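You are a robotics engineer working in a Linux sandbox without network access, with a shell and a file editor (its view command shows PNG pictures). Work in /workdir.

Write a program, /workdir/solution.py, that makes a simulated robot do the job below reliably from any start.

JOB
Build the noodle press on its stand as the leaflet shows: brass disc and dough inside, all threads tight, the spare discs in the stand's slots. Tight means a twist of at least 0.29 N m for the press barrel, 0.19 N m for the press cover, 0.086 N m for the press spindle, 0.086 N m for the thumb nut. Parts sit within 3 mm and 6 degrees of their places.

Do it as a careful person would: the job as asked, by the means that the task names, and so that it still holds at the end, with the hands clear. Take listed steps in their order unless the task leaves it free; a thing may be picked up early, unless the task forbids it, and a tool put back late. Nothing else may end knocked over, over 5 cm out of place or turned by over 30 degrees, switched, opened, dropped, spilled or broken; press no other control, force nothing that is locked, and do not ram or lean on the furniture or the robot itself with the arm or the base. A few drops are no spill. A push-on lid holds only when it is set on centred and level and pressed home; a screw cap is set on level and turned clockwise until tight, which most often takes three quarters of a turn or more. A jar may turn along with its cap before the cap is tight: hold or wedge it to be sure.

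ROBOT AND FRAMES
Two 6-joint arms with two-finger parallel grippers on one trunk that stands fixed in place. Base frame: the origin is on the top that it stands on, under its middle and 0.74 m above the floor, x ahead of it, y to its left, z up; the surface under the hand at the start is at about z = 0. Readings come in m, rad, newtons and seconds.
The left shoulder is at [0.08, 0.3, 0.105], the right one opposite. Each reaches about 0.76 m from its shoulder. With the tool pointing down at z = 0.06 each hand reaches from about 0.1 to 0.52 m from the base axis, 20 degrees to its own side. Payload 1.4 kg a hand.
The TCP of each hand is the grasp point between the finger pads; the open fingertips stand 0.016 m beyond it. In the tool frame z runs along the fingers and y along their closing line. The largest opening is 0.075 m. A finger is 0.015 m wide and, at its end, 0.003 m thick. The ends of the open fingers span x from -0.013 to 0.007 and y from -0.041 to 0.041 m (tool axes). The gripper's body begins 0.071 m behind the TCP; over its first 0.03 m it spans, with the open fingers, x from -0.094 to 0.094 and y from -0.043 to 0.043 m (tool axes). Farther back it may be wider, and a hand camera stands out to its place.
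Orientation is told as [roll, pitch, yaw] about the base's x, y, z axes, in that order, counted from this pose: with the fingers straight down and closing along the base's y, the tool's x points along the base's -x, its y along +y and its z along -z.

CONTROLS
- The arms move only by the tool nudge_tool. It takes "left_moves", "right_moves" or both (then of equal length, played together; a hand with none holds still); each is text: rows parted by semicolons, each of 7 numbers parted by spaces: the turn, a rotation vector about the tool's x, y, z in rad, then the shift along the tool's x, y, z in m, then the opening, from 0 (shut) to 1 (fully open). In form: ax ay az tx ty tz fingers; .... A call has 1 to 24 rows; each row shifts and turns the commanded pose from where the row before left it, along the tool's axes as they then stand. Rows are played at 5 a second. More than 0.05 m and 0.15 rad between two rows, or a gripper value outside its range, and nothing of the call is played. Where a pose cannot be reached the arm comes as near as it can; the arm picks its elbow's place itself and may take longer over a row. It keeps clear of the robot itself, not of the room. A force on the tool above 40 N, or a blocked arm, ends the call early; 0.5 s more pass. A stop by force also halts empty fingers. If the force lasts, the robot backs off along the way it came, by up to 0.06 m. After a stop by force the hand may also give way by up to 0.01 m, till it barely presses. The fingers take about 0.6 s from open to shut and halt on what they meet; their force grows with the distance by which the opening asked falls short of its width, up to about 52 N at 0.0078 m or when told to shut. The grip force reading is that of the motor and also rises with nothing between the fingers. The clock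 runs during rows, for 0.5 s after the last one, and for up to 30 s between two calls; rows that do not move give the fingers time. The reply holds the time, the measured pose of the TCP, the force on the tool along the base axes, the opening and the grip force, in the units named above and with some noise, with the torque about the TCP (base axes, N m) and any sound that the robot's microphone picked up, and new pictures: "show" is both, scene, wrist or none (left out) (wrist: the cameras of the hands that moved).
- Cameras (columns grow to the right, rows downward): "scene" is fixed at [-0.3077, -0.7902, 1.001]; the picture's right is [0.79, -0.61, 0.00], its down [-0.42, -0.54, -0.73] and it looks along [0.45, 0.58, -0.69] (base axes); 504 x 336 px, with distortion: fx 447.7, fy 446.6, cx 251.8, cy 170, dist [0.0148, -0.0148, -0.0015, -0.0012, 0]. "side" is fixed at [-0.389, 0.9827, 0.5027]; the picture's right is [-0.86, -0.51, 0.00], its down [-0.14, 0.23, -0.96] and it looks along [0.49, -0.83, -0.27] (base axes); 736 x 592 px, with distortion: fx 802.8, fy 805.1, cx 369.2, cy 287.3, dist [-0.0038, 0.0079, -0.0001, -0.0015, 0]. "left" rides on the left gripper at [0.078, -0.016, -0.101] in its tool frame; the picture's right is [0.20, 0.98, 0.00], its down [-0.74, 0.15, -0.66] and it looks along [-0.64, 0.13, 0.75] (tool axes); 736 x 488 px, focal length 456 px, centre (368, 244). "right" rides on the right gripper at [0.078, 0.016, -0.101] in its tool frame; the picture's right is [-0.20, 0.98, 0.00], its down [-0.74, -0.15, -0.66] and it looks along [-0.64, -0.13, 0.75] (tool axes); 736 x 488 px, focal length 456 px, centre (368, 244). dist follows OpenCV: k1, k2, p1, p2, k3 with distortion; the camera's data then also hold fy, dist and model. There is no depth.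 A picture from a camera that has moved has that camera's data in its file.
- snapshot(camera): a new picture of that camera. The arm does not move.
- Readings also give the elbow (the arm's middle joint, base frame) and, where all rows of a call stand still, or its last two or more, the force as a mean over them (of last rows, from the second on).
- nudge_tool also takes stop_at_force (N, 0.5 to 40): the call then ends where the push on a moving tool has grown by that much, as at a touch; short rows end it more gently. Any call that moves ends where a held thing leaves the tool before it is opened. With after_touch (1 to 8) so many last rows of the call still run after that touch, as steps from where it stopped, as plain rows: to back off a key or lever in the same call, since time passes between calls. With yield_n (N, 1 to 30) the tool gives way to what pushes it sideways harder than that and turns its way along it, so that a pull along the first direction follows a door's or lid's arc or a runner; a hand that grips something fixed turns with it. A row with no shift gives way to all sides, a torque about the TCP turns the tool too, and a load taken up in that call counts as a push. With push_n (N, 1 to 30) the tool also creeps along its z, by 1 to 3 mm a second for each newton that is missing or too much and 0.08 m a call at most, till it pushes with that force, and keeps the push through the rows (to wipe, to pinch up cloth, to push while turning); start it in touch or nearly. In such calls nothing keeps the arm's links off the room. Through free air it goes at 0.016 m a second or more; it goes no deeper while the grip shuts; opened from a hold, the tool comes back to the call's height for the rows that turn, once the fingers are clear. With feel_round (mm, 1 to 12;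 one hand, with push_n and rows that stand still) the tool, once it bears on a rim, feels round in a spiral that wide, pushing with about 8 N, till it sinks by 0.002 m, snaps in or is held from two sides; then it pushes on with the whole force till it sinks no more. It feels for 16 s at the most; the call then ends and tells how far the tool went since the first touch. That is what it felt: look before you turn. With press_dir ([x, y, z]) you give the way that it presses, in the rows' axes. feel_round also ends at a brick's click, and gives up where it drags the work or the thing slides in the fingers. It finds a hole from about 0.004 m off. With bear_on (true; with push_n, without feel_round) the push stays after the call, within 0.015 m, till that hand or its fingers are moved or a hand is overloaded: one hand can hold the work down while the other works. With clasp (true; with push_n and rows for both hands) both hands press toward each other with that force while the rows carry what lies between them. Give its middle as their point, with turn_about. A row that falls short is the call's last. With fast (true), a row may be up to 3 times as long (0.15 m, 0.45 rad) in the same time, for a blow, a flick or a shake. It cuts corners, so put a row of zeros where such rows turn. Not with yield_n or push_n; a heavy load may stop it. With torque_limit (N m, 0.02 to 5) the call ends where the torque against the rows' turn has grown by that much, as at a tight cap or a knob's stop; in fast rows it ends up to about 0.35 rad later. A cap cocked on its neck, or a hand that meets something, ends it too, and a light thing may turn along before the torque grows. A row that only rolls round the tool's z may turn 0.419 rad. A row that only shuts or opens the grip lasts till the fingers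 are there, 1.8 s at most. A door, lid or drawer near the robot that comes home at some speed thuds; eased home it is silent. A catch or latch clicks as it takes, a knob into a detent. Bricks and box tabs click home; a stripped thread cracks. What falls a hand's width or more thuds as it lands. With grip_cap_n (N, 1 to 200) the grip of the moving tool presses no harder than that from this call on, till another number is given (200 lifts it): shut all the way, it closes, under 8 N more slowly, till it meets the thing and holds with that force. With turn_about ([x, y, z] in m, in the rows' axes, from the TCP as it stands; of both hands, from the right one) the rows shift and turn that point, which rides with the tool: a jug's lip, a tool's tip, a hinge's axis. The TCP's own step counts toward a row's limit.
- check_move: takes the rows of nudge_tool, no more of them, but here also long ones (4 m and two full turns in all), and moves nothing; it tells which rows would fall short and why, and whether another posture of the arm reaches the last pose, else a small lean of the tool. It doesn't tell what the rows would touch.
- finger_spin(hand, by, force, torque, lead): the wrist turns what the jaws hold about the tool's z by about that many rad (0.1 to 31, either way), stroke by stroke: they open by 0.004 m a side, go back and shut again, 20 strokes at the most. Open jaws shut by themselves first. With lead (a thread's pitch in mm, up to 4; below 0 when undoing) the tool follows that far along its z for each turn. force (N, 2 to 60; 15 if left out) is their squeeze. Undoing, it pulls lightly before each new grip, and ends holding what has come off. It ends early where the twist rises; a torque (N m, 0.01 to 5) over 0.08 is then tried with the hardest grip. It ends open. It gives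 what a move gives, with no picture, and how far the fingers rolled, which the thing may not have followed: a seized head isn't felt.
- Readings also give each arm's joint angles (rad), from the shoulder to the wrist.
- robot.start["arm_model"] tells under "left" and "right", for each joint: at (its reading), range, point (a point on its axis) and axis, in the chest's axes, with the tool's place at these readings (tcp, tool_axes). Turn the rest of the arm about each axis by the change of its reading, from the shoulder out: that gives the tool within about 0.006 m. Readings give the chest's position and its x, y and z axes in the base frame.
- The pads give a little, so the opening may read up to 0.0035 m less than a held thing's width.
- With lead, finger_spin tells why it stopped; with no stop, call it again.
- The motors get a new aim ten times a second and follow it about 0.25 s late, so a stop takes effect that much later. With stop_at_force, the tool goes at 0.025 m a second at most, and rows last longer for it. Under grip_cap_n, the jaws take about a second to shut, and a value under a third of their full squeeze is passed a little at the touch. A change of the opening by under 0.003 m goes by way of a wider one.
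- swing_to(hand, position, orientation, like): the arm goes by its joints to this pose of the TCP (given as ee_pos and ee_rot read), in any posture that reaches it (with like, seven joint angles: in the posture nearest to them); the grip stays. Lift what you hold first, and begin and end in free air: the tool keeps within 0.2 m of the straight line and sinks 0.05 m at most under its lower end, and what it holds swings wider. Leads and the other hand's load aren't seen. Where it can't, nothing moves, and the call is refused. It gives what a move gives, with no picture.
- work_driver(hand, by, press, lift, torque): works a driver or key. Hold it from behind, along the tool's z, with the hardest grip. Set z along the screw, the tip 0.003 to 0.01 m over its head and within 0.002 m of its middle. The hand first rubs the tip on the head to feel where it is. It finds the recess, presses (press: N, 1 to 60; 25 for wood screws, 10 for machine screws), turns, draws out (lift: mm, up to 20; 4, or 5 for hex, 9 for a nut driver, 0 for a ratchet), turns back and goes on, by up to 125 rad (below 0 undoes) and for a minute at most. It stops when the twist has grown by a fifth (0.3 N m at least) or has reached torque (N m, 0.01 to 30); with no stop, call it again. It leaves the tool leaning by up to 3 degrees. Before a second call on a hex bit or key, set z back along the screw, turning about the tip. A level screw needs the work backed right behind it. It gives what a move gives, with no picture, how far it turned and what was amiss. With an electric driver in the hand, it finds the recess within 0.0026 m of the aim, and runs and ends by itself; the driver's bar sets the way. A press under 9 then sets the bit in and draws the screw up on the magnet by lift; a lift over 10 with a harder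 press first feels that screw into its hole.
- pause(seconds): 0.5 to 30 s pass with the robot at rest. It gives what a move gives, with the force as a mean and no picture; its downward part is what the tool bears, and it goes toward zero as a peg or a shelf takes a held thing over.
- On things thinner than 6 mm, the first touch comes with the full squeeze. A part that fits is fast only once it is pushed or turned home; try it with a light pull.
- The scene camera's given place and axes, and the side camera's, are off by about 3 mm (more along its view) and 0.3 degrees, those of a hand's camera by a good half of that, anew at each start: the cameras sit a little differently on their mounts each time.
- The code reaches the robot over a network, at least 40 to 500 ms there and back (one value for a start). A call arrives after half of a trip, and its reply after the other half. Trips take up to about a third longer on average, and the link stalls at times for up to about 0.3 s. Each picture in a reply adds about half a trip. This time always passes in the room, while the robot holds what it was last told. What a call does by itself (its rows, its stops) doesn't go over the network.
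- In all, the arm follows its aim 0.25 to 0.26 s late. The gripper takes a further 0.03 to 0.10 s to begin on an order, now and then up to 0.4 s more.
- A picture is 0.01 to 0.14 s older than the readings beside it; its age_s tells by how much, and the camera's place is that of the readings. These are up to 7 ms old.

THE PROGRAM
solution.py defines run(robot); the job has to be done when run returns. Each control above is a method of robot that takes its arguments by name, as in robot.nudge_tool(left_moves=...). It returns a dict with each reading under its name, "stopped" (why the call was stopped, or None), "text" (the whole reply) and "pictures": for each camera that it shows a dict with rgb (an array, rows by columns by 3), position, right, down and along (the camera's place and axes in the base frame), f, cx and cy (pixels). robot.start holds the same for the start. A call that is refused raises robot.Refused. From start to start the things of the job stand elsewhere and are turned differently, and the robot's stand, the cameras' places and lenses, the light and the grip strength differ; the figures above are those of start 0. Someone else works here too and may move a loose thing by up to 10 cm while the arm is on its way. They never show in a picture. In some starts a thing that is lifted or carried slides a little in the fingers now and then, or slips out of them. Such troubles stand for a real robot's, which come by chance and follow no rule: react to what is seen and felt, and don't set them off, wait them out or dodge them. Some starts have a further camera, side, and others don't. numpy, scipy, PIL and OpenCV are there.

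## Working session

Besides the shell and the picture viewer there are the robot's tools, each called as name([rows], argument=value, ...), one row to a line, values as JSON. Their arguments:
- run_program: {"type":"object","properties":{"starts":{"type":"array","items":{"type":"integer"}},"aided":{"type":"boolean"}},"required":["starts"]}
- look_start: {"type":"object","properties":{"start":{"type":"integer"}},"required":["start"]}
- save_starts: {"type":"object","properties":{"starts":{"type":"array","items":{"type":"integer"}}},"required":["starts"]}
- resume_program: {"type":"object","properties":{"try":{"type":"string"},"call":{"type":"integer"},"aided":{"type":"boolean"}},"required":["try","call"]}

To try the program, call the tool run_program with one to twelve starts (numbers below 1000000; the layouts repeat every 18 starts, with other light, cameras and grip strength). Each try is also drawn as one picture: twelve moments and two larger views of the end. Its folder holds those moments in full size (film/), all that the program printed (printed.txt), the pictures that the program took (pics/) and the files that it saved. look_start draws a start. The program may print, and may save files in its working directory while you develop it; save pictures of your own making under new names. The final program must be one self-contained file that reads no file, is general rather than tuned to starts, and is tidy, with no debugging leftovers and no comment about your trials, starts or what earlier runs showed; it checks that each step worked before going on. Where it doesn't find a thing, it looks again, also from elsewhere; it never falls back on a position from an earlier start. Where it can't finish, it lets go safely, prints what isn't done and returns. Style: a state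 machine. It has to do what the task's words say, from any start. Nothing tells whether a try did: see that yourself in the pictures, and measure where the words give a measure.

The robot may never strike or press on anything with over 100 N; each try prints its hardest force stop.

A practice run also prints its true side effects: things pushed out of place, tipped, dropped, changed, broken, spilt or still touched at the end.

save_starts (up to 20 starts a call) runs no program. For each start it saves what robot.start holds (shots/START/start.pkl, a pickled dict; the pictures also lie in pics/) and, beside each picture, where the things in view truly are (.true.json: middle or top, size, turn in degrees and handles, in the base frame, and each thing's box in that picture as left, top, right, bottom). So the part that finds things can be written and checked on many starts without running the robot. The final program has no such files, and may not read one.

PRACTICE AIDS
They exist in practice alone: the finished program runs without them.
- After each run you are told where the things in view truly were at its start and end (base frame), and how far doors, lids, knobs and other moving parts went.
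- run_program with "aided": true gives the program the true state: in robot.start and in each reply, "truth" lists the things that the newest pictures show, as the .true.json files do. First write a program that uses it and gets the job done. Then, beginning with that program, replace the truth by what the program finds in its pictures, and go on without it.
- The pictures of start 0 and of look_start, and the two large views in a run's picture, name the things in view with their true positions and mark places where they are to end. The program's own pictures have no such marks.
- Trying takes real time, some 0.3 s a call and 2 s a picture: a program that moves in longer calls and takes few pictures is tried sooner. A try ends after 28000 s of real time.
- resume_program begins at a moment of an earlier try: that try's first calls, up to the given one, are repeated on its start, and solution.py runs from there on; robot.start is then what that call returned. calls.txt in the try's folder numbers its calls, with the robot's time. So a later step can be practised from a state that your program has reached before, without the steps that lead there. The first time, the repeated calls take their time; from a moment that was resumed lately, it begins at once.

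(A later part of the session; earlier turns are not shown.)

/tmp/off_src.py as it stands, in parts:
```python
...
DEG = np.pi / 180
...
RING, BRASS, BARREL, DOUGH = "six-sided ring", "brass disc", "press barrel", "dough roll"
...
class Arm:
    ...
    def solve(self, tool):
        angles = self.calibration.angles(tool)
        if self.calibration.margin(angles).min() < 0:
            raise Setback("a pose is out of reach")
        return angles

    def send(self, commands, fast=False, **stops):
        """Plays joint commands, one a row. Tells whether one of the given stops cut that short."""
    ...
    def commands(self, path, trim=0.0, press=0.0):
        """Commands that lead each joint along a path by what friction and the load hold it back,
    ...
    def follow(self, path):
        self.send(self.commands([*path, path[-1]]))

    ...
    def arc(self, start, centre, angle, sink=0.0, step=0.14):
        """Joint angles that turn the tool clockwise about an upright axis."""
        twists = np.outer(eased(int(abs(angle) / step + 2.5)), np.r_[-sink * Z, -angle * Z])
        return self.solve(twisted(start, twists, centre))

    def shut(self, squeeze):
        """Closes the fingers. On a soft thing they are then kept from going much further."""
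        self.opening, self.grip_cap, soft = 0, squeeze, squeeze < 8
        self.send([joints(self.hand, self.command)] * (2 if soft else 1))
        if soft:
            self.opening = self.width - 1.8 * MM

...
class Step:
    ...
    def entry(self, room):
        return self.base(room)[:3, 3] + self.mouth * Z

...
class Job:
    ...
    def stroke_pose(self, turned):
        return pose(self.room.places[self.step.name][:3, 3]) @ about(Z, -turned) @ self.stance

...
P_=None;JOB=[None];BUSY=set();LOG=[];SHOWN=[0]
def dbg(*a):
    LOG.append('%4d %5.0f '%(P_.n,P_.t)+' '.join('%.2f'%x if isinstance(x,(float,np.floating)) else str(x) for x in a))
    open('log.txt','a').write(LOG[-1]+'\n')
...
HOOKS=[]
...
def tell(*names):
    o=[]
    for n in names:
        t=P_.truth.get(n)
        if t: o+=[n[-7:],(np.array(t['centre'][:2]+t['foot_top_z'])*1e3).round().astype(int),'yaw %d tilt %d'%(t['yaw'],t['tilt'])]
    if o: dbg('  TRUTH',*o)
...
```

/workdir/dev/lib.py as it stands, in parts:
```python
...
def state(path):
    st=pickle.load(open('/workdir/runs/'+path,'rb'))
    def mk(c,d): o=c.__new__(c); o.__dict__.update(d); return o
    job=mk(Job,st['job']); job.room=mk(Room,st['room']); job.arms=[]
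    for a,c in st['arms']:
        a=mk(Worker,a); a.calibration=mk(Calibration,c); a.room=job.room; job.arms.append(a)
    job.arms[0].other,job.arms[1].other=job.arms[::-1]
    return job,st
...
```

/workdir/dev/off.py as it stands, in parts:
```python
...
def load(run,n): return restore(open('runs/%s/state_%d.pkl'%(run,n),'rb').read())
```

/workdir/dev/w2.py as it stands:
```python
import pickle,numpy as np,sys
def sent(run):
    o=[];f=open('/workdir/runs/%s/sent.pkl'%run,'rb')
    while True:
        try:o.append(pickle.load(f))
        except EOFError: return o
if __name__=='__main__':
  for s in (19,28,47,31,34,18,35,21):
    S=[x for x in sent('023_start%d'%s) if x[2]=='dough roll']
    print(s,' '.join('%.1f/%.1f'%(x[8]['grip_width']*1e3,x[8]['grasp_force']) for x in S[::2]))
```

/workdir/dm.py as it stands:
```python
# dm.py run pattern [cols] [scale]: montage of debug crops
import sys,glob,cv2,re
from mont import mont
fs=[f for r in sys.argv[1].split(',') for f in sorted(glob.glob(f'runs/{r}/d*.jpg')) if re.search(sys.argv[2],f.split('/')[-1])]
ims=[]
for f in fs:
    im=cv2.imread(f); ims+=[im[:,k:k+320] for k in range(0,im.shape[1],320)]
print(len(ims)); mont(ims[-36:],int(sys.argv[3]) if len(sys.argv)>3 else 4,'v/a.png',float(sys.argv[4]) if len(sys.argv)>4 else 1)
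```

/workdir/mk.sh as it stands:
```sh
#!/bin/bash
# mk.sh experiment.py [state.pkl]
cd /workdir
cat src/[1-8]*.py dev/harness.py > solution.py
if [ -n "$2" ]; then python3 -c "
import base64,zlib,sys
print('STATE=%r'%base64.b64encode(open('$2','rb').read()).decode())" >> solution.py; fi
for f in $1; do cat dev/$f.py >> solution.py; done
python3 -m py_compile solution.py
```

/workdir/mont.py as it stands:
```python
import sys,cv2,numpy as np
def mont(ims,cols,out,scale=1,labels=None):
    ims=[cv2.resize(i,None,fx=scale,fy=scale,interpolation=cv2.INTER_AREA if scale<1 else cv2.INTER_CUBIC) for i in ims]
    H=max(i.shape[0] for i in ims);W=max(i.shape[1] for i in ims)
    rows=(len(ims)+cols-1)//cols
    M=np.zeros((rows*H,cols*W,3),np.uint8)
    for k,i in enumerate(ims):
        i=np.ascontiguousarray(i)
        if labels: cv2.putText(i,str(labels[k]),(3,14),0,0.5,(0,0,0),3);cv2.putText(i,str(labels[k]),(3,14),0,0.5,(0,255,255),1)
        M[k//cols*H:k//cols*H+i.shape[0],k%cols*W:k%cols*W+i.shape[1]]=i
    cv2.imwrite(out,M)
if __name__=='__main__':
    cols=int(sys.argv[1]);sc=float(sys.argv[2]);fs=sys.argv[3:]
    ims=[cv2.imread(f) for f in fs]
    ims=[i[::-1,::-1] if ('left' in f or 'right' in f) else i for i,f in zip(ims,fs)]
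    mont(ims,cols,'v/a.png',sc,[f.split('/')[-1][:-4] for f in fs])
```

```bash
cd /workdir; cat > dev/y6.py <<'E'
def creep_hook(job,state):
    if state.__name__!='tighten': return
    arm,step=job.arm,job.step; start=0.25*job.sweep; name,parent=step.name,step.parent
    LIM,PRESS,N=(0.55,8,70) if name==BARREL else (0.33,4,110)
    arm.follow(arm.arc(job.stroke_pose(0),step.entry(job.room),start)); arm.shut(45); a=0; o=[]
    def go(a):
        arm.send(arm.commands([arm.solve(job.stroke_pose(start+a*DEG))],press=PRESS)); T=P_.truth
        o.append('%d/%d/%d'%(a,(T[name]['yaw']-T[parent]['yaw'])%360,100*arm.torque))
    for c in range(N):
        a+=(2 if arm.torque<LIM-0.2 else 1 if arm.torque<LIM else 0); go(a)
    dbg('TEST on',' '.join(o)); o=[]; tell(name,parent,'press stand')
    for c in range(50):
        a-=(2 if -arm.torque<LIM-0.2 else 1 if -arm.torque<LIM else 0); go(a)
        if a<-start/DEG: break
    dbg('TEST off',' '.join(o)); o=[]; tell(name,parent,'press stand')
    for c in range(60):
        a+=(2 if arm.torque<LIM+0.1 else 1 if arm.torque<LIM+0.2 else 0); go(a)
    dbg('TEST on',' '.join(o)); o=[]; tell(name,parent,'press stand')
    raise RuntimeError('END')
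HOOKS.append(creep_hook)
E
./mk.sh "y6" runs/033_start99/state_251.pkl
```

```text
(no output)
```

resume_program(try="033_start99", call=251, aided=true)

```text
start 99: the program ran to its end; ended at 546 s after 182 calls; force stops 0; side effects: wj sev barrel is still touched; picture: runs/034_start99/film.png
truly, at the start (base frame, m): six-sided ring middle [0.222, 0.198, 0.02], turned 30.0 degrees; brass disc middle [0.3, 0.065, 0.021], turned -90.0 degrees; steel disc middle [0.201, -0.13, 0.035], turned 180.0 degrees; copper disc middle [0.201, -0.07, 0.035], turned 180.0 degrees; black disc middle [0.201, -0.1, 0.035], turned 180.0 degrees; dough roll middle [0.13, -0.002, 0.028], turned -149.0 degrees; piston middle [0.388, 0.061, 0.024], turned -144.0 degrees; cross handle middle [0.245, -0.355, 0.025], turned 0.0 degrees; press barrel middle [0.316, 0.23, 0.043], turned -91.0 degrees; press cover middle [0.246, -0.29, 0.025], turned -156.0 degrees; press spindle middle [0.375, -0.355, 0.064], turned -90.0 degrees; thumb nut middle [0.395, -0.433, 0.01], turned 60.0 degrees; egg pakoda middle [0.394, 0.371, 0.025], turned -60.0 degrees; red chutney pot middle [0.478, 0.371, 0.026], turned -90.0 degrees; egg pakoda middle [0.318, 0.371, 0.025], turned 160.0 degrees; platter middle [0.4, 0.41, 0.006], turned -90.0 degrees
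truly, at the end (base frame, m): six-sided ring middle [0.328, -0.076, 0.046], turned -38.0 degrees; brass disc middle [0.328, -0.076, 0.042], turned -114.0 degrees; steel disc middle [0.201, -0.13, 0.035], turned 180.0 degrees; copper disc middle [0.201, -0.07, 0.035], turned 180.0 degrees; black disc middle [0.201, -0.1, 0.035], turned 180.0 degrees; dough roll middle [0.13, -0.002, 0.028], turned -149.0 degrees; piston middle [0.388, 0.061, 0.024], turned -144.0 degrees; cross handle middle [0.244, -0.355, 0.025], turned 0.0 degrees; press barrel middle [0.328, -0.076, 0.085], turned 65.0 degrees; press cover middle [0.246, -0.29, 0.025], turned -156.0 degrees; press spindle middle [0.374, -0.355, 0.064], turned -90.0 degrees; thumb nut middle [0.395, -0.433, 0.01], turned 60.0 degrees; press stand middle [0.325, -0.12, 0.031], turned -94.0 degrees; bamboo parts board middle [0.29, -0.1, 0.02], turned -90.0 degrees; noodle press leaflet middle [0.548, -0.151, 0.133], turned -90.0 degrees; egg pakoda middle [0.318, 0.371, 0.025], turned 160.0 degrees
File "solution.py", line 2254, in mark
    for h in HOOKS: h(job,state)
                    ~^^^^^^^^^^^
  File "solution.py", line 2301, in creep_hook
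    raise RuntimeError('END')
RuntimeError: END
```

```bash
cd /workdir; cat runs/034_start99/log.txt | cut -c1-1500
```

```text
 251   378 == tighten press barrel real 327
 323   446 TEST on 2/114/15 4/114/17 6/114/20 8/112/36 9/112/37 10/112/35 12/112/26 14/112/20 16/112/2 18/112/18 20/112/46 21/111/45 22/111/50 23/110/56 23/110/56 23/110/51 24/109/53 25/109/63 25/109/63 25/108/62 25/108/62 25/108/56 25/108/59 25/108/52 26/108/68 26/108/69 26/108/64 26/107/64 26/107/56 26/107/59 26/107/56 26/107/55 26/107/56 26/107/51 27/107/62 27/107/56 27/107/62 27/107/60 27/106/55 27/106/56 27/106/53 28/106/64 28/106/68 28/106/67 28/106/60 28/106/62 28/106/60 28/106/59 28/106/55 28/106/59 28/105/55 28/105/54 29/105/69 29/105/73 29/105/69 29/105/69 29/105/65 29/105/62 29/106/63 29/106/59 29/106/59 29/106/60 29/105/61 29/105/60 29/105/56 29/105/55 29/105/55 29/105/56 29/105/54 30/105/69
 323   446   TRUTH  barrel [330 -75  43 128] yaw 70 tilt 0 ed ring [330 -75  38  54] yaw -35 tilt 0 s stand [ 329 -120   12   49] yaw -91 tilt 0
 373   491 TEST off 28/105/37 26/105/15 24/104/-17 22/104/-7 20/105/-17 18/104/-23 16/105/-30 14/105/-56 14/105/-49 13/105/-59 13/105/-62 13/105/-60 13/105/-60 13/105/-56 13/105/-56 13/105/-54 12/106/-62 12/106/-62 12/106/-63 12/106/-57 12/106/-60 12/106/-56 12/106/-57 12/106/-56 12/106/-53 11/106/-64 11/106/-63 11/107/-62 11/107/-57 11/107/-56 11/107/-56 11/107/-56 11/107/-52 10/107/-72 10/107/-69 10/108/-68 10/108/-64 10/108/-65 10/108/-64 10/108/-64 10/108/-55 10/108/-55 10/108/-55 10/108/-51 9/109/-66 9/109/-59 9/109/-57 9/109/-55 9/109/-56 9/109/-52
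 373   491   TRUTH  barrel [330 -75  43 128] yaw 82 tilt 0 ed ring [330 -75  38  54] yaw -27 tilt 0 s stand [ 329 -120   12   49] yaw -90 tilt 0
 433   546 TEST on 11/109/-22 13/109/1 15/109/16 17/108/5 19/109/21 21/109/19 23/109/39 25/108/67 26/108/67 27/108/80 27/108/71 28/108/77 28/108/73 29/107/81 29/107/78 29/107/76 29/106/72 30/106/83 30/106/80 30/107/78 30/107/75 30/107/72 31/106/84 31/106/81 31/106/78 31/106/81 31/106/75 31/106/74 32/105/82 32/105/79 32/105/78 32/105/74 33/105/92 33/105/82 33/105/81 33/105/81 33/105/80 33/105/79 33/105/74 34/104/85 34/104/82 34/104/83 34/104/81 34/104/78 34/104/76 34/104/76 34/104/77 34/103/76 34/103/72 35/103/87 35/103/82 35/104/82 35/104/78 35/104/78 35/104/77 35/104/74 36/103/82 36/103/79 36/103/81 36/103/80
 433   546   TRUTH  barrel [328 -76  43 128] yaw 65 tilt 0 ed ring [328 -76  38  54] yaw -38 tilt 0 s stand [ 325 -120   12   49] yaw -94 tilt 0
 433   546 Traceback (most recent call last):
  File "solution.py", line 2279, in run
    job.run(state)
    ~~~~~~~^^^^^^^
  File "solution.py", line 1830, in run
    mark(self, state)
    ~~~~^^^^^^^^^^^^^
  File "solution.py", line 2254, in mark
    for h in HOOKS: h(job,state)
                    ~^^^^^^^^^^^
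  File "solution.py", line 2301, in creep_hook
    raise RuntimeError('END')
RuntimeError: END

 433   546 real 658.46 cpu 1.45
```

```bash
cd /workdir; cat src/25_parts.py; ls shots | head -30 | tr '\n' ' '; ls shots/0 shots/0/pics; python3 -c "
import json
d=json.load(open('shots/0/pics/000_scene.true.json'))
d=d if isinstance(d,list) else d.get('things',d)
for t in d[:3]: print(t)
print(set(k for t in d for k in t))"
```

```text
# ---------------------------------------------------------------------------------------------
# The things of the job
# ---------------------------------------------------------------------------------------------

RING, BRASS, BARREL, DOUGH = "six-sided ring", "brass disc", "press barrel", "dough roll"
PISTON, COVER, SPINDLE = "piston", "press cover", "press spindle"
HANDLE, NUT = "cross handle", "thumb nut"
STEEL, COPPER, BLACK = SPARES = "steel disc", "copper disc", "black disc"

# The board with its rack and the spindle's holder. Its frame lies on the table under its middle.
# The stand is loose on it; its frame lies on the floor of its socket.
BOARD = Shape(
    Prism(rectangle(259.6, 599.4), 1.5, 11.7, bevel=2, spacing=6),
    Prism(rectangle(53.7, 88.6, -89.8, 0), 12, 23.1, spacing=4),
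    Prism(circle(27.6, 85, -255), 12, 40, [circle(12.9, 85, -255, 20)], spacing=4))
SLOT_Y = {STEEL: -67, COPPER: -97, BLACK: -127}
STAND = Shape(
    Prism(rectangle(110.2, 205.5, 0, -45), -24.6, 0, bevel=4.4, spacing=4),
    Prism(circle(76.25), 0, 6.4, [hexagon(57.35)], spacing=3),
    Prism(rectangle(53.7, 88, 0, -97), 0, 10.7,
          [rectangle(41, 7.2, 0, y) for y in SLOT_Y.values()], spacing=4))
STAND_ON_BOARD = pose([0.04, 0.025, 0.038])
ON_EDGE = about(X, np.pi / 2) @ pose(-MM * Z)
LAID_OUT = {BRASS: pose([0.01, 0.165, 0.02]), SPINDLE: pose([0.085, -0.255, 0.012]),
            HANDLE: pose([-0.045, -0.255, 0.02]),
            **{name: pose([-0.089, y, 0.035]) @ ON_EDGE
               for name, y in ((STEEL, -0.03), (BLACK, 0), (COPPER, 0.03))}}

# What the hands keep away from: the table, the leaflet that leans behind the board, the room that
# the platter takes up beside the board, and the camera's pole between the arms.
TABLE = Shape(Prism(rectangle(3000, 3000), -100, 0, spacing=3000))
LEAFLET = Shape(Prism(rectangle(2, 420, 1), 0, 297, spacing=8))
LEAFLET_ROOM = Shape(Prism(rectangle(100, 430, 46), -20, 300, spacing=600))
LEAFLET_LEAN = pose(5 * MM * Z) @ about(Y, 30 * DEG)
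PLATTER = Shape(Prism(rectangle(254, 170, 110, 510), 0, 13, spacing=300),
                Prism(rectangle(215, 130, 110, 510), 13, 42, spacing=300))
POLE = Shape(Prism(circle(110), 0, 45, spacing=500), Prism(circle(70), 45, 250, spacing=500))

PAD = np.array([0, 0, 10]) * MM  # the point between the finger pads that takes a part's axis
FULL_OPENING = 0.075


class Grip(NamedTuple):
    """The tool's pose in a part's frame, the part's width there and how much it is disliked."""
    tool: np.ndarray
    width: float
    cost: float

    @property
    def opening(self):
        return min(self.width + 16 * MM, FULL_OPENING)

    def centred(self, held):
        """A part's pose in the tool frame once the fingers have brought it square between them."""
        point = apply(held @ self.tool, PAD)
        return twisted(held, np.r_[-point[1] * Y, turn_onto((held @ self.tool)[:3, 1], Y)], point)

    def fits(self, width):
        return min(0.7 * self.width, self.width - 4.5 * MM) < width < self.width + 4.5 * MM


def side_grips(width, low, high, pitches):
    """Grips across a part's axis, the fingertips down to low or, from the other end, to high."""
    grips = []
    for pitch in np.array(pitches) * DEG:
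        beyond = 6 * abs(np.cos(pitch)) + 7 * abs(np.sin(pitch))
        height = low + beyond if np.cos(pitch) >= 0 else high - beyond
        tool = pose(height * MM * Z) @ about(Y, np.pi - pitch) @ pose(-PAD)
        grips.append(Grip(tool, width * MM, 0.6 * abs(np.sin(pitch - 0.1))))
    return grips


class Kind:
    """A part's shape, the grips on it, its squeeze and weight in N, and the turns that leave it the
    same. A soft part has another shape while it is pinched."""

    def __init__(self, shape, grips, squeeze, weight, turns=24, reversible=False, pinched=None):
        self.shape, self.grips, self.squeeze, self.weight = shape, grips, squeeze, weight
        self.pinched = pinched or shape
        self.middle = max(prism.high for prism in shape.prisms) / 2 * Z
        self.symmetries = about(Z, np.arange(turns) * 2 * np.pi / turns)
        self.over = turn_about(self.middle, np.pi * X)
        if reversible:
            self.symmetries = np.concatenate([self.symmetries, self.symmetries @ self.over])
        self.tools = np.array([self.symmetries @ grip.tool for grip in grips])
        rows, chosen = shape.rows, [0]
        points = rows[:, :3] - rows[:, 12:13] * rows[:, 9:12] * np.abs(rows[:, 8:9])
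        for _ in range(29):
            chosen.append(norm(points[:, None] - points[chosen], axis=2).min(1).argmax())
        self.corners = points[chosen]


SLANTS = [-60, -45, -30, -20, -10, 0, 8, 15, 22, 30, 37, 45, 52, 60]
OVERTURNED = [120, 135, 150, 165, 180, 195, 210, 225, 240]
DISC = Shape(Prism(circle(46.2), 0, 2))
FACE_GRIP = Grip(pose([0, 0.011, 0.001]) @ about(X, np.pi / 2) @ pose(-PAD), 2 * MM, 0.0)
SQUARE = Prism(rectangle(8.4, 8.4), 83, 93, spacing=1)
KINDS = {
    RING: Kind(Shape(Prism(hexagon(55.8), 0, 16, [circle(48)]),
                     Prism(circle(51), 0, 3.5, [circle(37.9)])),
               side_grips(56, 7.5, 14, SLANTS[1:-2] + OVERTURNED), 30, 1.0, turns=6),
    BRASS: Kind(DISC, side_grips(46, -1.5, 0, [0, 5, 10, 15]), 15, 0.3, reversible=True),
    BARREL: Kind(Shape(Prism(circle(46.5), 0, 85, [circle(42)])),
                 side_grips(47, 58, 27, SLANTS + [68, -68, 112, 248] + OVERTURNED), 45, 2.2),
    DOUGH: Kind(Shape(Prism(circle(38), 0, 56, bevel=6)),
                side_grips(38, 38, 0, SLANTS + [68]), 3.5, 0.8, reversible=True,
                pinched=Shape(Prism(circle(1) * [39.5, 33], 0, 56, bevel=6))),
    PISTON: Kind(Shape(Prism(circle(39.1), 1.5, 11.5), Prism(circle(12.4), 11.5, 24)),
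                 side_grips(12, 13.5, 0, SLANTS) + side_grips(39, 2, 11, OVERTURNED), 20, 0.3),
    COVER: Kind(Shape(Prism(circle(56), 0, 16, bevel=0.6),
                      Prism(circle(21.1), 16, 25.7, [circle(12)], bevel=0.5, spacing=1)),
                side_grips(56, 3, 14, SLANTS + OVERTURNED), 40, 1.7),
    SPINDLE: Kind(Shape(Prism(circle(9.7), 1, 71), Prism(circle(24.3), 71, 83, spacing=1), SQUARE,
                        Prism(circle(6.1, corners=16), 93, 103, bevel=1, spacing=1)),
                  side_grips(24, 68, 0, SLANTS), 40, 0.9),
    HANDLE: Kind(Shape(Prism(rectangle(109.8, 20.1), 0, 10.1, [rectangle(10.2, 10.2)], bevel=3.8)),
                 [Grip(shifted(tool, x * X), width, cost + 15 * abs(x)) for x in (0, -0.033)
                  for tool, width, cost in side_grips(20, 2, 0, SLANTS)],
                 30, 0.3, turns=2, reversible=True),
    NUT: Kind(Shape(Prism(circle(26), 0, 12.4, [circle(7.5, corners=24)], bevel=0.5, spacing=1),
                    Prism(circle(25), 2.3, 18.3, bevel=7.9, rims=(False, True))),
              side_grips(26, 4, 14, SLANTS + OVERTURNED), 30, 0.5),
    **{name: Kind(DISC, [FACE_GRIP], 15, 0.3, turns=72, reversible=True) for name in SPARES}}
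LOOSE = (BARREL, RING, COVER, DOUGH, PISTON, NUT)
INNER = (BRASS, DOUGH, PISTON)


0 1 10 11 12 13 14 15 16 17 2 3 4 5 6 7 8 9 shots/0:
pics
start.pkl

shots/0/pics:
000_left.json
000_left.png
000_left.true.json
000_right.json
000_right.png
000_right.true.json
000_scene.json
000_scene.png
000_scene.true.json
000_side.json
000_side.png
000_side.true.json
{'name': 'six-sided ring', 'centre': [0.361, 0.138, 0.02], 'size': [0.056, 0.065, 0.016], 'yaw': 96.0, 'tilt': 0, 'foot_top_z': [0.012, 0.028], 'box': [231, 142, 249, 158]}
{'name': 'brass disc', 'centre': [0.3, 0.065, 0.021], 'size': [0.046, 0.046, 0.002], 'yaw': -90.0, 'tilt': 0, 'foot_top_z': [0.02, 0.022], 'box': [231, 164, 246, 174]}
{'name': 'steel disc', 'centre': [0.201, -0.13, 0.035], 'size': [0.046, 0.046, 0.002], 'yaw': 180.0, 'tilt': 90, 'foot_top_z': [0.011, 0.059], 'box': [244, 210, 258, 224]}
{'centre', 'name', 'yaw', 'box', 'size', 'tilt', 'foot_top_z'}
```

```bash
cd /workdir; ls runs/033_start99/film; python3 -c "
import cv2
im=cv2.imread('runs/033_start99/film.png'); print(im.shape)"; ls v | head -50 | tr '\n' ' '
```

```text
00_0s.png
01_42s.png
02_94s.png
03_186s.png
04_290s.png
05_451s.png
06_691s.png
07_860s.png
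08_1061s.png
09_1306s.png
10_1613s.png
11_1982s.png
(1000, 1280, 3)
a.png b.png cross_handle.png piston.png press_cover.png press_spindle.png six-sided_ring.png thumb_nut.png 
```

View /workdir/runs/033_start99/film.png

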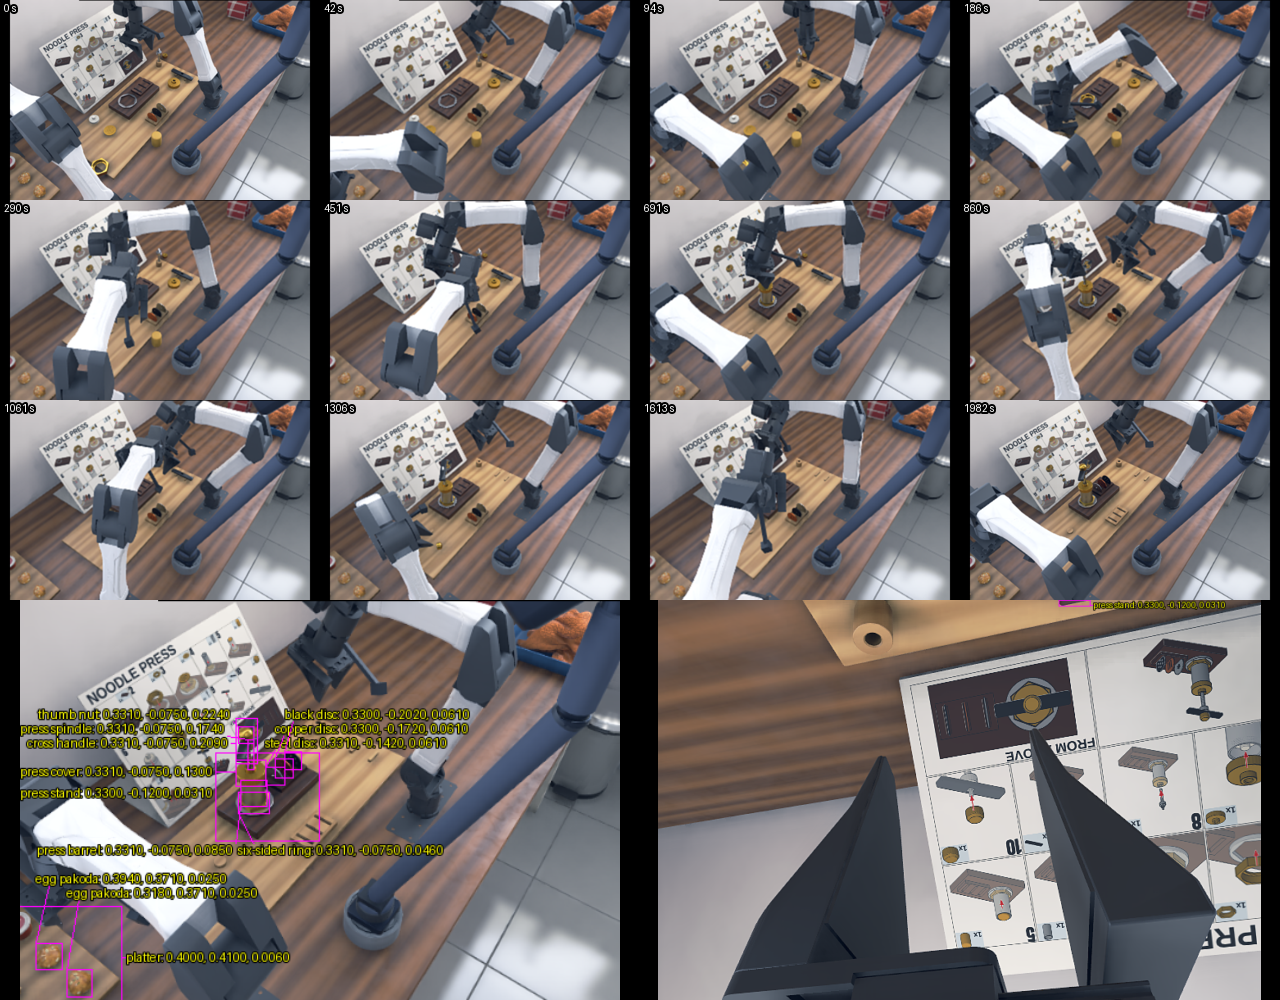

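```bash
cd /workdir; grep -h -i -E "sound|heard" runs/033_*/log.txt | cut -c1-150; awk '/== find dough/{f=1} f' runs/033_start92/log.txt | grep -v -E "creep|aligned|way |cal " | cut -c1-170 | head -60
```

```text
 813  1119   !! heard: thud
 266   360 == find dough roll real 542
 266   360 == pick dough roll real 542
 266   360 grasp right grip 0 pitch 31.45 total 2.47 take 1.85 min 1.85 0.09 relays 0
 272   370 refit dough roll 0.84 84 [-0.53  0.28 -0.2  -0.02 -0.16  0.06]
 274   372 refit dough roll 0.67 84 [ 0.65  0.61  0.05  0.   -0.08 -0.02]
 279   378 width 34.00 2.20
 280   380   !! MOVED dough roll [0.162, 0.037, 0.019] [0.162, -0.025, 0.019] 93.00 90
 281   380 in hand 0.20 50 [ 2.37  0.16  4.41 -0.05 13.6  -0.05] gain 0.09 width 31.90
 281   380 == carry dough roll real 555
 283   386 == aim dough roll real 558
 284   386 in hand 0.47 48 [-8.33  0.04 -3.87  0.01 -3.14  0.  ] gain 0.23 width 31.90
 291   394 stand 0.62 0.63 349 [-0.69  0.07  0.   -0.   -0.   -0.73] was [40. 25.]
 291   394   TRUTH s stand [379 -70  12  49] yaw -91 tilt 0
 292   394 in hand 0.37 50 [-0.76 -0.59 -0.69  0.03 -0.16  0.04] gain 0.05 width 31.90
 292   394   sight 0.14 68 [ 2.64 -1.25  5.94 -0.04  0.21 -0.02] 0.00
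 292   394   sight 0.18 85 [ 1.29 -1.62  5.92 -0.01  0.03 -0.03] 0.00
 292   394   sight 0.42 49 [-0.46  0.33 -3.53 -0.18  0.15  0.04] 0.13
 292   394 sighted [ 0.12 -0.19  1.44 -0.05  0.07  0.01]
 292   394 == insert dough roll real 567
 297   400   TRUTH gh roll [161 -24  -8  45] yaw 93 tilt 90  barrel [379 -25  43 128] yaw 95 tilt 0
 311   411   lowered -5.99 [ 0.    1.39 -3.76  0.16  0.06  0.12]
 311   411   TRUTH gh roll [161 -24  -8  45] yaw 93 tilt 90  barrel [379 -25  43 128] yaw 95 tilt 0
 314   415 == check dough roll real 578
 316   415 proud [0.35 0.32 0.29 0.27 0.21] barrel 0.50
 316   415 == choose_step dough roll real 580
 316   415 Traceback (most recent call last):
  File "solution.py", line 2279, in run
    job.run(state)
    ~~~~~~~^^^^^^^
  File "solution.py", line 1830, in run
    mark(self, state)
    ~~~~^^^^^^^^^^^^^
  File "solution.py", line 2254, in mark
    for h in HOOKS: h(job,state)
                    ~^^^^^^^^^^^
  File "solution.py", line 2284, in lost_hook
    if norm(np.array(P_.truth[job.step.name]['centre'][:2])-job.room.stand[:2,3])>0.03: raise RuntimeError('LOST')
                                                                                        ^^^^^^^^^^^^^^^^^^^^^^^^^^
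RuntimeError: LOST

 316   415 real 579.97 cpu 72.48
```

```bash
cd /workdir/dev; python3 -c "
from w2 import *
for s in (92,105,99,96):
  S=sent('033_start%d'%s); i=[k for k,x in enumerate(S) if x[2]=='dough roll'][0]
  print(s,' '.join('%d:%.1f/%.1f'%(x[0],x[8]['grip_width']*1e3,x[8]['grasp_force']) for x in S[i-2:i+22]))
"; cd ..; sed -n 272,283p runs/033_start92/calls.txt | cut -c1-160; python3 dm.py 033_start92 'd02(72|74|81|84)' 4
```

```text
92 278:54.2/0.1 279:34.0/2.2 280:31.9/0.0 283:31.9/0.0 285:31.9/0.1 287:75.0/0.1 290:75.0/0.1 293:31.9/0.0 294:31.9/0.0 295:31.9/0.1 296:31.9/0.0 297:31.9/0.1 298:31.9/0.1 299:31.9/0.0 300:31.9/0.0 301:31.9/0.1 302:31.9/0.0 303:31.9/0.1 304:31.9/0.1 305:31.9/0.1 306:31.9/0.0 307:31.9/0.0 308:31.9/0.1 309:31.9/0.0
105 279:53.2/0.1 280:32.1/3.5 281:32.1/3.2 284:32.1/3.7 286:32.1/3.6 288:75.0/0.1 291:75.0/0.0 294:32.1/3.1 295:32.1/2.4 296:32.1/3.1 297:32.1/2.9 298:32.1/3.0 299:32.1/2.7 300:32.1/2.9 301:32.1/2.8 302:32.1/2.6 303:32.1/3.6 304:32.1/2.7 305:32.1/2.8 306:32.1/3.1 307:32.1/2.6 308:32.1/3.3 309:32.1/2.8 310:32.1/3.1
99 279:53.1/0.0 280:31.5/5.0 281:31.5/4.5 284:31.5/4.0 286:31.5/3.8 288:75.0/0.1 291:75.0/0.0 294:31.5/4.5 295:31.5/4.2 296:31.5/4.0 297:31.5/4.6 298:31.5/4.4 299:31.5/4.6 300:31.5/4.5 301:31.5/4.5 302:31.5/4.2 303:31.5/4.2 304:31.5/3.8 305:31.5/4.3 306:31.5/5.0 307:31.5/4.3 308:31.5/4.3 309:31.5/4.6 310:31.5/4.3
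96 563:54.0/0.0 564:31.9/3.5 565:31.9/3.7 568:31.9/3.7 570:31.9/3.5 572:74.8/0.0 575:74.8/0.0 578:31.9/3.4 579:31.9/3.4 580:31.9/3.7 581:31.9/3.4 582:31.9/3.6 583:31.9/3.3 584:31.9/3.5 585:31.9/3.6 586:31.9/4.2 587:31.9/3.7 588:31.9/4.2 589:31.9/3.9 590:31.9/3.5 591:31.9/3.5 592:31.9/3.7 593:31.9/3.9 594:31.9/3.4
272 370.0 s snapshot
273 372.1 s nudge_tool
274 372.2 s snapshot
275 373.2 s nudge_tool
276 374.1 s nudge_tool
277 374.9 s nudge_tool
278 375.6 s nudge_tool
279 377.7 s nudge_tool
280 380.0 s nudge_tool
281 380.1 s snapshot
282 380.7 s check_move
283 385.5 s nudge_tool
4
```

View /workdir/v/a.png

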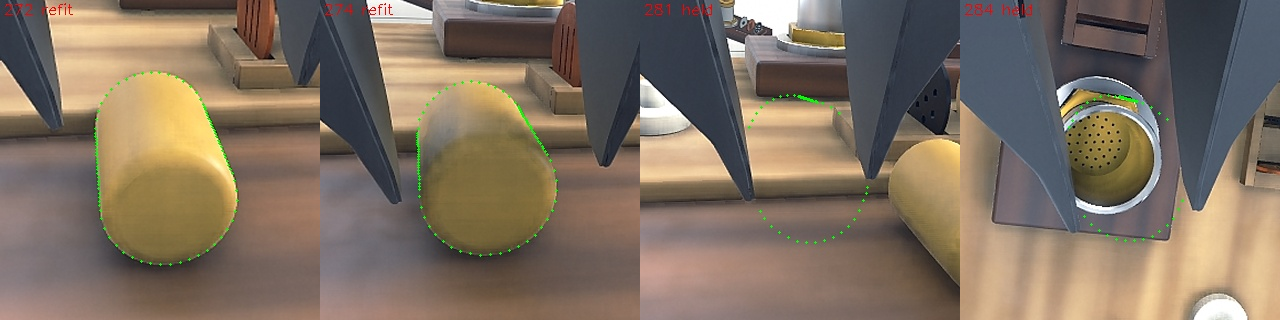

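```bash
cd /workdir; awk '/== find cross/{f=1} f' runs/033_start95/log.txt | grep -v -E "creep|aligned|way |cal |^ +File|^ +[a-z~]" | cut -c1-150 | head -42
```

```text
 741  1096 == find cross handle real 1430
 750  1106 square 10.42 0.34 [27 29 29 32 33 33 31 24 18 14 13 12 10  9  9  8  9 11 11 12 11 10 10 10 10 10 11 14 15 16]
 750  1106   TRUTH spindle [379  26 122 225] yaw -83 tilt 0
 750  1106 == pick cross handle real 1442
 750  1106 grasp right grip 6 pitch 8.00 total 6.08 take 0.22 min 0.22 0.25 relays 75
 756  1120 refit cross handle 0.57 190 [ 0.37 -0.37 -0.94 -0.61 -0.34 -0.07]
 758  1123 refit cross handle 0.48 220 [ 0.06  0.54  0.08 -0.27 -0.23  0.21]
 763  1130 width 19.60 26.60
 764  1131   !! MOVED cross handle [0.295, -0.256, 0.025] [0.29, -0.256, 0.06] 0.00 1
 765  1131 in hand 0.60 132 [ 0.76 -0.04 -1.31  0.1   0.07 -0.1 ] gain 0.01 width 19.60
 765  1131 == carry cross handle real 1470
 765  1131 delivery inf relayed 5.87
 765  1131 == regrip cross handle real 1470
 768  1137 in hand 0.58 132 [ 0.   -0.01 -0.03 -0.05 -0.14 -0.05] gain 0.00 width 19.60
 777  1146   lowered -6.52 [-0.58  0.08  1.25 -0.14  0.09  0.01]
 781  1151 refit cross handle 0.49 178 [-2.24 -2.96 -1.49  0.88 -0.32 -0.83]
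 781  1151 == pick cross handle real 1491
 781  1151 grasp left grip 25 pitch 44.07 total 2.55 take 2.27 min 1.74 0.25 relays 0
 786  1161   !! MOVED cross handle [0.109, -0.077, 0.005] [0.056, -0.081, 0.005] 79.00 0
 787  1161 refit cross handle 0.03 218 [ 3.26 -5.37  0.78 -0.19  0.08  1.44]
 787  1161 SETBACK the cross handle isn't where it was
 787  1161 == recover cross handle real 1499
 789  1164 == find cross handle real 1501
 798  1173 square 10.77 0.31 [30 30 25 21 19 16 13 13 12 11 10  8  9 10 10 10 11 11 11 11 11 12 13 16 17 18 26 28 28 29]
 798  1173   TRUTH spindle [379  26 122 225] yaw -83 tilt 0
 809  1187 find cross handle 0.07 (array([203.41,  16.57,  61.26]), np.float64(90.0))
 885  1270 leaflet 0.34 [0.15 0.03 0.01]
 885  1270 find cross handle 0.16 (array([ 209.99, -248.51,   36.39]), np.float64(139.81797564761607))
 885  1270 find cross handle 0.16 (array([ 209.99, -248.51,   36.39]), np.float64(139.81797564761607))
 885  1270 SETBACK the cross handle isn't in sight
 885  1270 == recover cross handle real 1604
 889  1286 == find cross handle real 1614
 898  1295 square 10.02 0.31 [31 30 24 21 18 16 15 11 10 10  8  9 10 12 13 13 13 13 12 12 13 13 14 17 19 22 28 29 28 30]
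 898  1295   TRUTH spindle [379  26 122 225] yaw -83 tilt 0
 909  1308 find cross handle 0.07 (array([203.46,  17.3 ,  60.69]), np.float64(90.0))
 985  1390 leaflet 0.33 [0.15 0.03 0.01]
 985  1390 find cross handle 0.17 (array([211.09, 253.61,  36.15]), np.float64(126.03851152830299))
 987  1399 find cross handle 0.17 (array([211.09, 253.61,  36.15]), np.float64(126.03851152830299))
 987  1399 SETBACK the cross handle isn't in sight
 987  1399 == recover cross handle real 1725
 989  1406 == find cross handle real 1729
 998  1415 square 9.74 0.31 [31 30 25 21 18 16 14 12 11 10  9  9  9 10 10 11 11 11 11 11 10 11 12 13 16 19 28 29 29 30]
```

```bash
cd /workdir; awk '/== find thumb/{f=1} f' runs/033_start97/log.txt | grep -v -E "aligned|way |cal |^ +File|^ +[a-z~]" | cut -c1-150 | head -64
```

```text
 794  1090 == find thumb nut real 1513
 794  1090 == pick thumb nut real 1513
 794  1090 grasp right grip 16 pitch 30.00 total 9.69 take 2.37 min 0.97 0.17 relays 45
 801  1104 refit thumb nut 0.57 104 [-0.36 -1.48 -2.11  0.01 -0.07 -0.03]
 803  1107 refit thumb nut 0.59 142 [ 0.16  1.6  -1.03 -0.17  0.32  0.  ]
 804  1108   creep 0.20 [-3.85  1.22 -2.53  0.1   1.19  0.02] [-0.64  1.6  -3.02 -6.36 -0.46  2.18]
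 805  1109   creep 0.40 [-0.82  0.93 -0.75 -0.01  0.34 -0.  ] [ -1.97  -0.11  -4.65 -12.95  -1.07   3.62]
 806  1110   creep 0.60 [ 0.42  0.12  0.24  0.08 -0.31 -0.09] [ -3.24  -0.9   -4.62 -14.65  -0.8    5.05]
 807  1111   creep 0.80 [-0.73  0.19 -0.36  0.11 -0.01  0.08] [ -3.25   0.43  -7.11 -10.44  -1.34   6.1 ]
 808  1112   creep 1.00 [-0.44 -0.59  1.84  0.14 -0.08 -0.05] [-3.13  0.85 -9.12 -9.3  -2.39  5.37]
 809  1113 width 24.00 30.70
 810  1115   !! MOVED thumb nut [0.466, -0.185, 0.022] [0.461, -0.184, 0.045] -172.00 4
 811  1115 in hand 0.43 92 [-0.56  0.18  0.56  0.03 -0.08  0.02] gain 0.04 width 24.00
 811  1115 == carry thumb nut real 1540
 811  1115 delivery inf relayed 6.69
 811  1115 == regrip thumb nut real 1540
 813  1119   !! heard: thud
 813  1119   !! stopped in row 10 (right hand): the held thing left the tool; the commanded pose is now the measured one
 813  1119 SETBACK stopped in row 10 (right hand): the held thing left the tool; the commanded pose is now the measured one
 813  1119 == recover thumb nut real 1546
 815  1121 == find thumb nut real 1548
 824  1132 find thumb nut 0.36 (array([ 484.92, -106.68,   13.76]), np.float64(12.316893423224641))
 900  1205 leaflet 0.30 [ 0.17 -0.    0.  ]
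 900  1205 find thumb nut 0.37 (array([ 484.53, -109.67,   12.93]), np.float64(90.0))
 906  1213 find thumb nut 0.35 (array([348.42, 113.15,  19.53]), np.float64(16.100289827840747))
 906  1213 == pick thumb nut real 1645
 906  1213 grasp right grip 9 pitch 46.04 total 2.59 take 1.58 min 1.38 0.17 relays 0
 910  1221 refit thumb nut 0.27 98 [-1.31  1.1   0.3   0.63  3.16  0.41]
 910  1221 SETBACK the thumb nut isn't where it was
 910  1221 == recover thumb nut real 1651
 912  1223 == find thumb nut real 1653
 923  1237 find thumb nut 0.41 (array([348.06, 110.59,  20.52]), np.float64(12.69763390283463))
 923  1237 == pick thumb nut real 1665
 923  1237 grasp left grip 10 pitch 48.95 total 1.87 take 1.64 min 1.18 0.17 relays 0
 927  1241 refit thumb nut 0.31 97 [-0.38  0.06 -1.87  2.3   0.69  0.35]
 929  1243 refit thumb nut 0.27 102 [ 0.84  2.5   1.53  2.43 -3.11  0.49]
 929  1243 SETBACK the thumb nut isn't where it was
 929  1243 == recover thumb nut real 1671
 931  1245 == find thumb nut real 1672
 940  1255 find thumb nut 0.42 (array([349.94, 111.  ,  17.91]), np.float64(14.505007215409414))
 940  1255 == pick thumb nut real 1681
 940  1255 grasp right grip 9 pitch 44.41 total 3.56 take 2.55 min 1.85 0.17 relays 0
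 947  1266 refit thumb nut 0.26 97 [-2.84  0.65  0.84 -0.89  2.9  -0.44]
 947  1266 SETBACK the thumb nut isn't where it was
 947  1266 == recover thumb nut real 1690
 947  1266 Traceback (most recent call last):
                                        ^^^^^^^^^^^^^^^^^^^^^^^^^^^^
RuntimeError: BUDGET

 947  1266 real 1689.99 cpu 176.92
```

```bash
cd /workdir; cat src/45_room.py src/60_find.py
```

```text
# ---------------------------------------------------------------------------------------------
# What stands where, and the room that an arm takes up
# ---------------------------------------------------------------------------------------------

class Room:
    def __init__(self, board):
        self.board, self.stand = board, board @ STAND_ON_BOARD
        self.leaflets = [board @ pose([0.145, y, 0]) @ LEAFLET_LEAN for y in (-0.09, 0.09)]
        self.places = {name: board @ place for name, place in LAID_OUT.items()}
        self.lost = dict.fromkeys(LOOSE)  # where each part that has to be sought was last
        self.mounted = []

    def put(self, name, place):
        self.places[name] = place
        self.lost.pop(name, None)

    def lose(self, name, spot):
        self.places.pop(name, None)
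        self.lost[name] = spot * [1, 1, 0]

    def move_stand(self, move):
        self.stand = move @ self.stand
        self.places.update({name: move @ self.places[name] for name in self.mounted})

    def thing(self, name):
        return KINDS[name].shape, self.places[name]

    def middle(self, name):
        return apply(self.places[name], KINDS[name].middle)

    def slabs(self):
        return [(BOARD, self.board), (STAND, self.stand)]

    def press(self, without=()):
        """The stand and what shows of the press so far."""
        return [(STAND, self.stand)] + [
            self.thing(name) for name, place in self.places.items()
            if norm((place - self.stand)[:2, 3]) < MM and name not in (*INNER, *without)]

    def things(self, without=()):
        return self.slabs() + [self.thing(name) for name in self.places if name not in without]

    def obstacles(self, without=()):
        return (self.things(without) + [(LEAFLET_ROOM, place) for place in self.leaflets]
                + [(POLE, np.eye(4)), (PLATTER, self.board), (TABLE, np.eye(4))])

    def ground(self, points):
        """The height of the table, the board or the stand under each point."""
        heights = np.zeros(points.shape[:-1])
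        for shape, place in self.slabs():
            slab = shape.prisms[0]
            heights[distance_beside(slab.outline, apply(inv(place), points)) < 0] = (
                place[2, 3] + slab.high)
        return heights

    def resting(self, kind, attitude, spots):
        """The poses of a part in this attitude, set down with its middle over each spot."""
        places = pose(spots) @ attitude @ pose(-kind.middle)
        corners = apply(places, kind.corners)
        return shifted(places, (self.ground(corners) - corners[..., 2]).max(-1)[..., None] * Z)

    def levelled(self, kind, place):
        """The pose in which a part that leans a little comes to rest."""
        attitude = pose(rotation=rot(-lean_of(place)) @ place[:3, :3])
        return self.resting(kind, attitude, apply(place, kind.middle[None]) * [1, 1, 0])[0]


# Balls (x, y, z, radius) in the tool frame that cover a shut finger, and the rest of a right hand.
FINGER_BALLS = MM * np.array([
    [5, 1.5, 14.5, 1.5], [-6.5, 1.5, 14.5, 1.5], [5, 2.2, 5, 2.5], [4.5, 3, -5, 3.3],
    [4, 4, -15, 4.5], [2, 7, -28, 7.5], [0, 10, -42, 11], [-2, 13, -57, 16], [-13, 2, 6, 2.5],
    [-20, 3, -4, 3.3], [-7, 3, -4, 3.3], [-28, 4, -15, 4.5], [-11, 4, -15, 4.5], [-38, 6, -28, 7],
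    [-18, 7, -30, 8], [-52, 8, -42, 9], [-26, 10, -43, 11], [-70, 11, -53, 13], [-88, 12, -61, 15],
    [-25, 13, -59, 15], [-48, 13, -59, 15]])
HAND_BALLS = MM * np.array(
    [[x, y, -81, 14] for x in (-6, -31, -57, -82) for y in (-31, 0, 31)]
    + [[10, 8, -118, 15], [35, 11, -116, 15], [60, 14, -113, 15], [86, 17, -110, 24],
       [-44, 0, -105, 38], [-80, 0, -100, 22], [-44, 0, -140, 37], [-44, 0, -175, 38]])
# The arm's balls: the two wrist motors, the forearm, and last the upper arm and the foot.
LINK_RADII = MM * np.array([41, 44, 42, 50, 60, 62, 48, 44, 44, 50, 52])
UPRIGHT_LINKS = 5
# Roughly what the robot itself keeps between the hand and the upper arm.
GUARD_BALLS = MM * np.array([[-35, 0, -115, 85], [76, 20, -155, 25]])


def ball_gaps(centres, radii, other_centres, other_radii):
    apart = norm(centres[..., :, None, :] - other_centres[..., None, :, :], axis=-1)
    return (apart - radii[:, None] - other_radii).min((-1, -2))


# ---------------------------------------------------------------------------------------------
# Finding the loose parts
# ---------------------------------------------------------------------------------------------

TILE = 0.08
FIXTURES = Shape(*BOARD.prisms[1:])


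def grid(half, step):
    marks = np.arange(-half, half + step / 2, step)
    return np.array([[x, y, 0] for x in marks for y in marks])


def tipped(angles, ways):
    """Attitudes that lean by each of these angles toward so many sides."""
    sides = np.arange(ways) * 2 * np.pi / ways
    return [about([np.cos(side), np.sin(side), 0], angle * DEG) for angle in angles for side in sides]


ATTITUDES = {RING: list(about(Z, np.array([0, 20, 40]) * DEG)),
             BARREL: tipped([0], 1) + tipped([90], 20)[:10],
             DOUGH: tipped([0], 1) + tipped([90], 12)[:6],
             PISTON: tipped([0], 1) + tipped([35], 4),
             COVER: tipped([0], 1) + tipped([15], 4),
             SPINDLE: tipped([84], 24),
             HANDLE: list(about(Z, np.arange(0, 180, 10) * DEG)),
             **{name: tipped([0], 1) for name in (NUT, BRASS, *SPARES)}}


def best_views(views, points, count):
    """The views that show the most of these points from near by."""
    worth = np.array([view.sees(points).mean() / norm(view.eye - points.mean(0)) for view in views])
    return [views[i] for i in np.argsort(-worth)[:count] if worth[i] > 0.5]


def best_spot(views, room, kind, attitude, spots, slack):
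    """How well the pictures show a part in this attitude at the best of these spots, and where."""
    places = room.resting(kind, attitude, spots)
    centre = places[len(places) // 2]
    rates = rate_moves(views, kind.shape, centre, places @ inv(centre), slack, 70)
    return rates.max(), places[rates.argmax()]


def best_first(found):
    return [place for _, place in sorted(found, key=lambda pair: -pair[0])]


def settle(views, room, name, spot):
    """How well the pictures show a part near a spot, however it may lie there, and its pose."""
    kind, spots = KINDS[name], spot * [1, 1, 0] + grid(12 * MM, 3 * MM)
    attitudes = tipped([0, 180], 1) + tipped([18, 38], 6) + tipped([90], 12) + tipped([135], 8)
    if name == RING:
        attitudes = [attitude @ turn for attitude in attitudes for turn in ATTITUDES[RING]]
    places = best_first([best_spot(views, room, kind, attitude, spots, 3) for attitude in attitudes])
    fits = [Fit(views, kind.shape, place, spread(4, 6), (8, 5, 4), pivot=apply(place, kind.middle))
            for place in places[:8]]
    place = max(fits, key=lambda fit: (fit.score - 0.2) * fit.count).place
    rate = rate_moves(views, kind.shape, place, np.eye(4)[None], 3)[0]
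    if norm(lean_of(place)) < (4 if name in (BARREL, HANDLE, SPINDLE) else 8) * DEG:
        place = room.levelled(kind, place)
    # The barrel's ends look alike. The upper or else the outer one counts as its top, until the
    # other one fails to take the ring's thread.
    if name == BARREL and place[:3, 2] @ (2 * Z + unit(spot - room.stand[:3, 3])) < 0:
        place = place @ kind.over
    return rate, place


def sighting(views, room, name, tiles):
    """How well the pictures show a part within these square patches of ground, and its pose."""
    kind, found, spots = KINDS[name], [], []
    for tile in tiles:
        patch = tile + grid(TILE / 2, 5 * MM)
        near = best_views(views, patch[::5] + 0.02 * Z, 5)
        found += [best_spot(near, room, kind, attitude, patch, 4)
                  for attitude in ATTITUDES[name] if near]
    taken, settled = room.things([name]) + [(PLATTER, room.board)], [(0.0, None)]
    for place in best_first(found):
        spot = apply(place, kind.middle)
        if (len(spots) < 3 and all(norm(spot - other) > 0.02 for other in spots)
                and all(shape.distance(apply(inv(at), spot)) > 3 * MM for shape, at in taken)):
            spots.append(spot)
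            near = best_views(views, apply(place, kind.corners), 5)
            settled += [settle(near, room, name, spot)] if near else []
    return max(settled, key=lambda pair: pair[0])


def find_board(views):
    """The board's pose from the fixed cameras, and how well they show it."""
    shape, found = Group(Room(np.eye(4)).things()), []
    moves = pose(grid(0.1, 8 * MM))
    for spot in ([0.33, y, 0] for y in (-0.2, 0, 0.2)):
        for place in pose(spot) @ about(Z, np.arange(-24, 25, 3) * DEG):
            rates = rate_moves(views, shape, place, moves, 3)
            found.append((rates.max(), moves[rates.argmax()] @ place))
    place = best_first(found)[0]
    fits = [Fit([view], shape, place, spread([8, 8, 0.01], [0.01, 0.01, 2]), (8, 5, 3, 2))
            for view in views]
    twist = np.average([twist_between(place, fit.place) for fit in fits], 0,
                       [fit.score * fit.count + 1e-6 for fit in fits])
    return twisted(place, twist, place[:3, 3]), max(rate for rate, _ in found)


def find_leaflet(views, board):
    """The leaflet's pose behind the board, and how well the pictures show it."""
    shifts = [[x * MM, y * MM, 0] for x in range(-30, 31, 3) for y in range(-160, 161, 4)]
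    moves, found = board @ pose(shifts) @ inv(board), []
    for turn in about(Z, np.arange(-9, 10, 1.5) * DEG):
        place = board @ pose([0.157, 0, 0]) @ turn @ LEAFLET_LEAN
        rates = rate_moves(views, LEAFLET, place, moves, 4)
        found.append((rates.max(), moves[rates.argmax()] @ place))
    return best_first(found)[0], max(rate for rate, _ in found)


def holes_in_place(view, centre):
    """How many of the brass disc's 37 holes, on circles 5 mm apart, lie level round a centre."""
    light = view.lab[..., 0]
    around = cv2.morphologyEx(light, cv2.MORPH_CLOSE, np.ones((7, 7), np.uint8))
    dark = (light == cv2.erode(light, np.ones((5, 5), np.uint8))) & (light < 0.85 * around)
    rays = view.rays(np.argwhere(dark)[:, ::-1])
    holes = view.eye - centre + rays * (centre - view.eye)[2] / rays[:, 2:]
    holes = holes[norm(holes, axis=1) < 18 * MM]
    radii = norm(holes - grid(1.6 * MM, 0.2 * MM)[:, None], axis=2)
    dbg("holes", (np.abs(wrap(radii, 5 * MM)) < 0.4 * MM).sum(1).max())
    return (np.abs(wrap(radii, 5 * MM)) < 0.4 * MM).sum(1).max()
```

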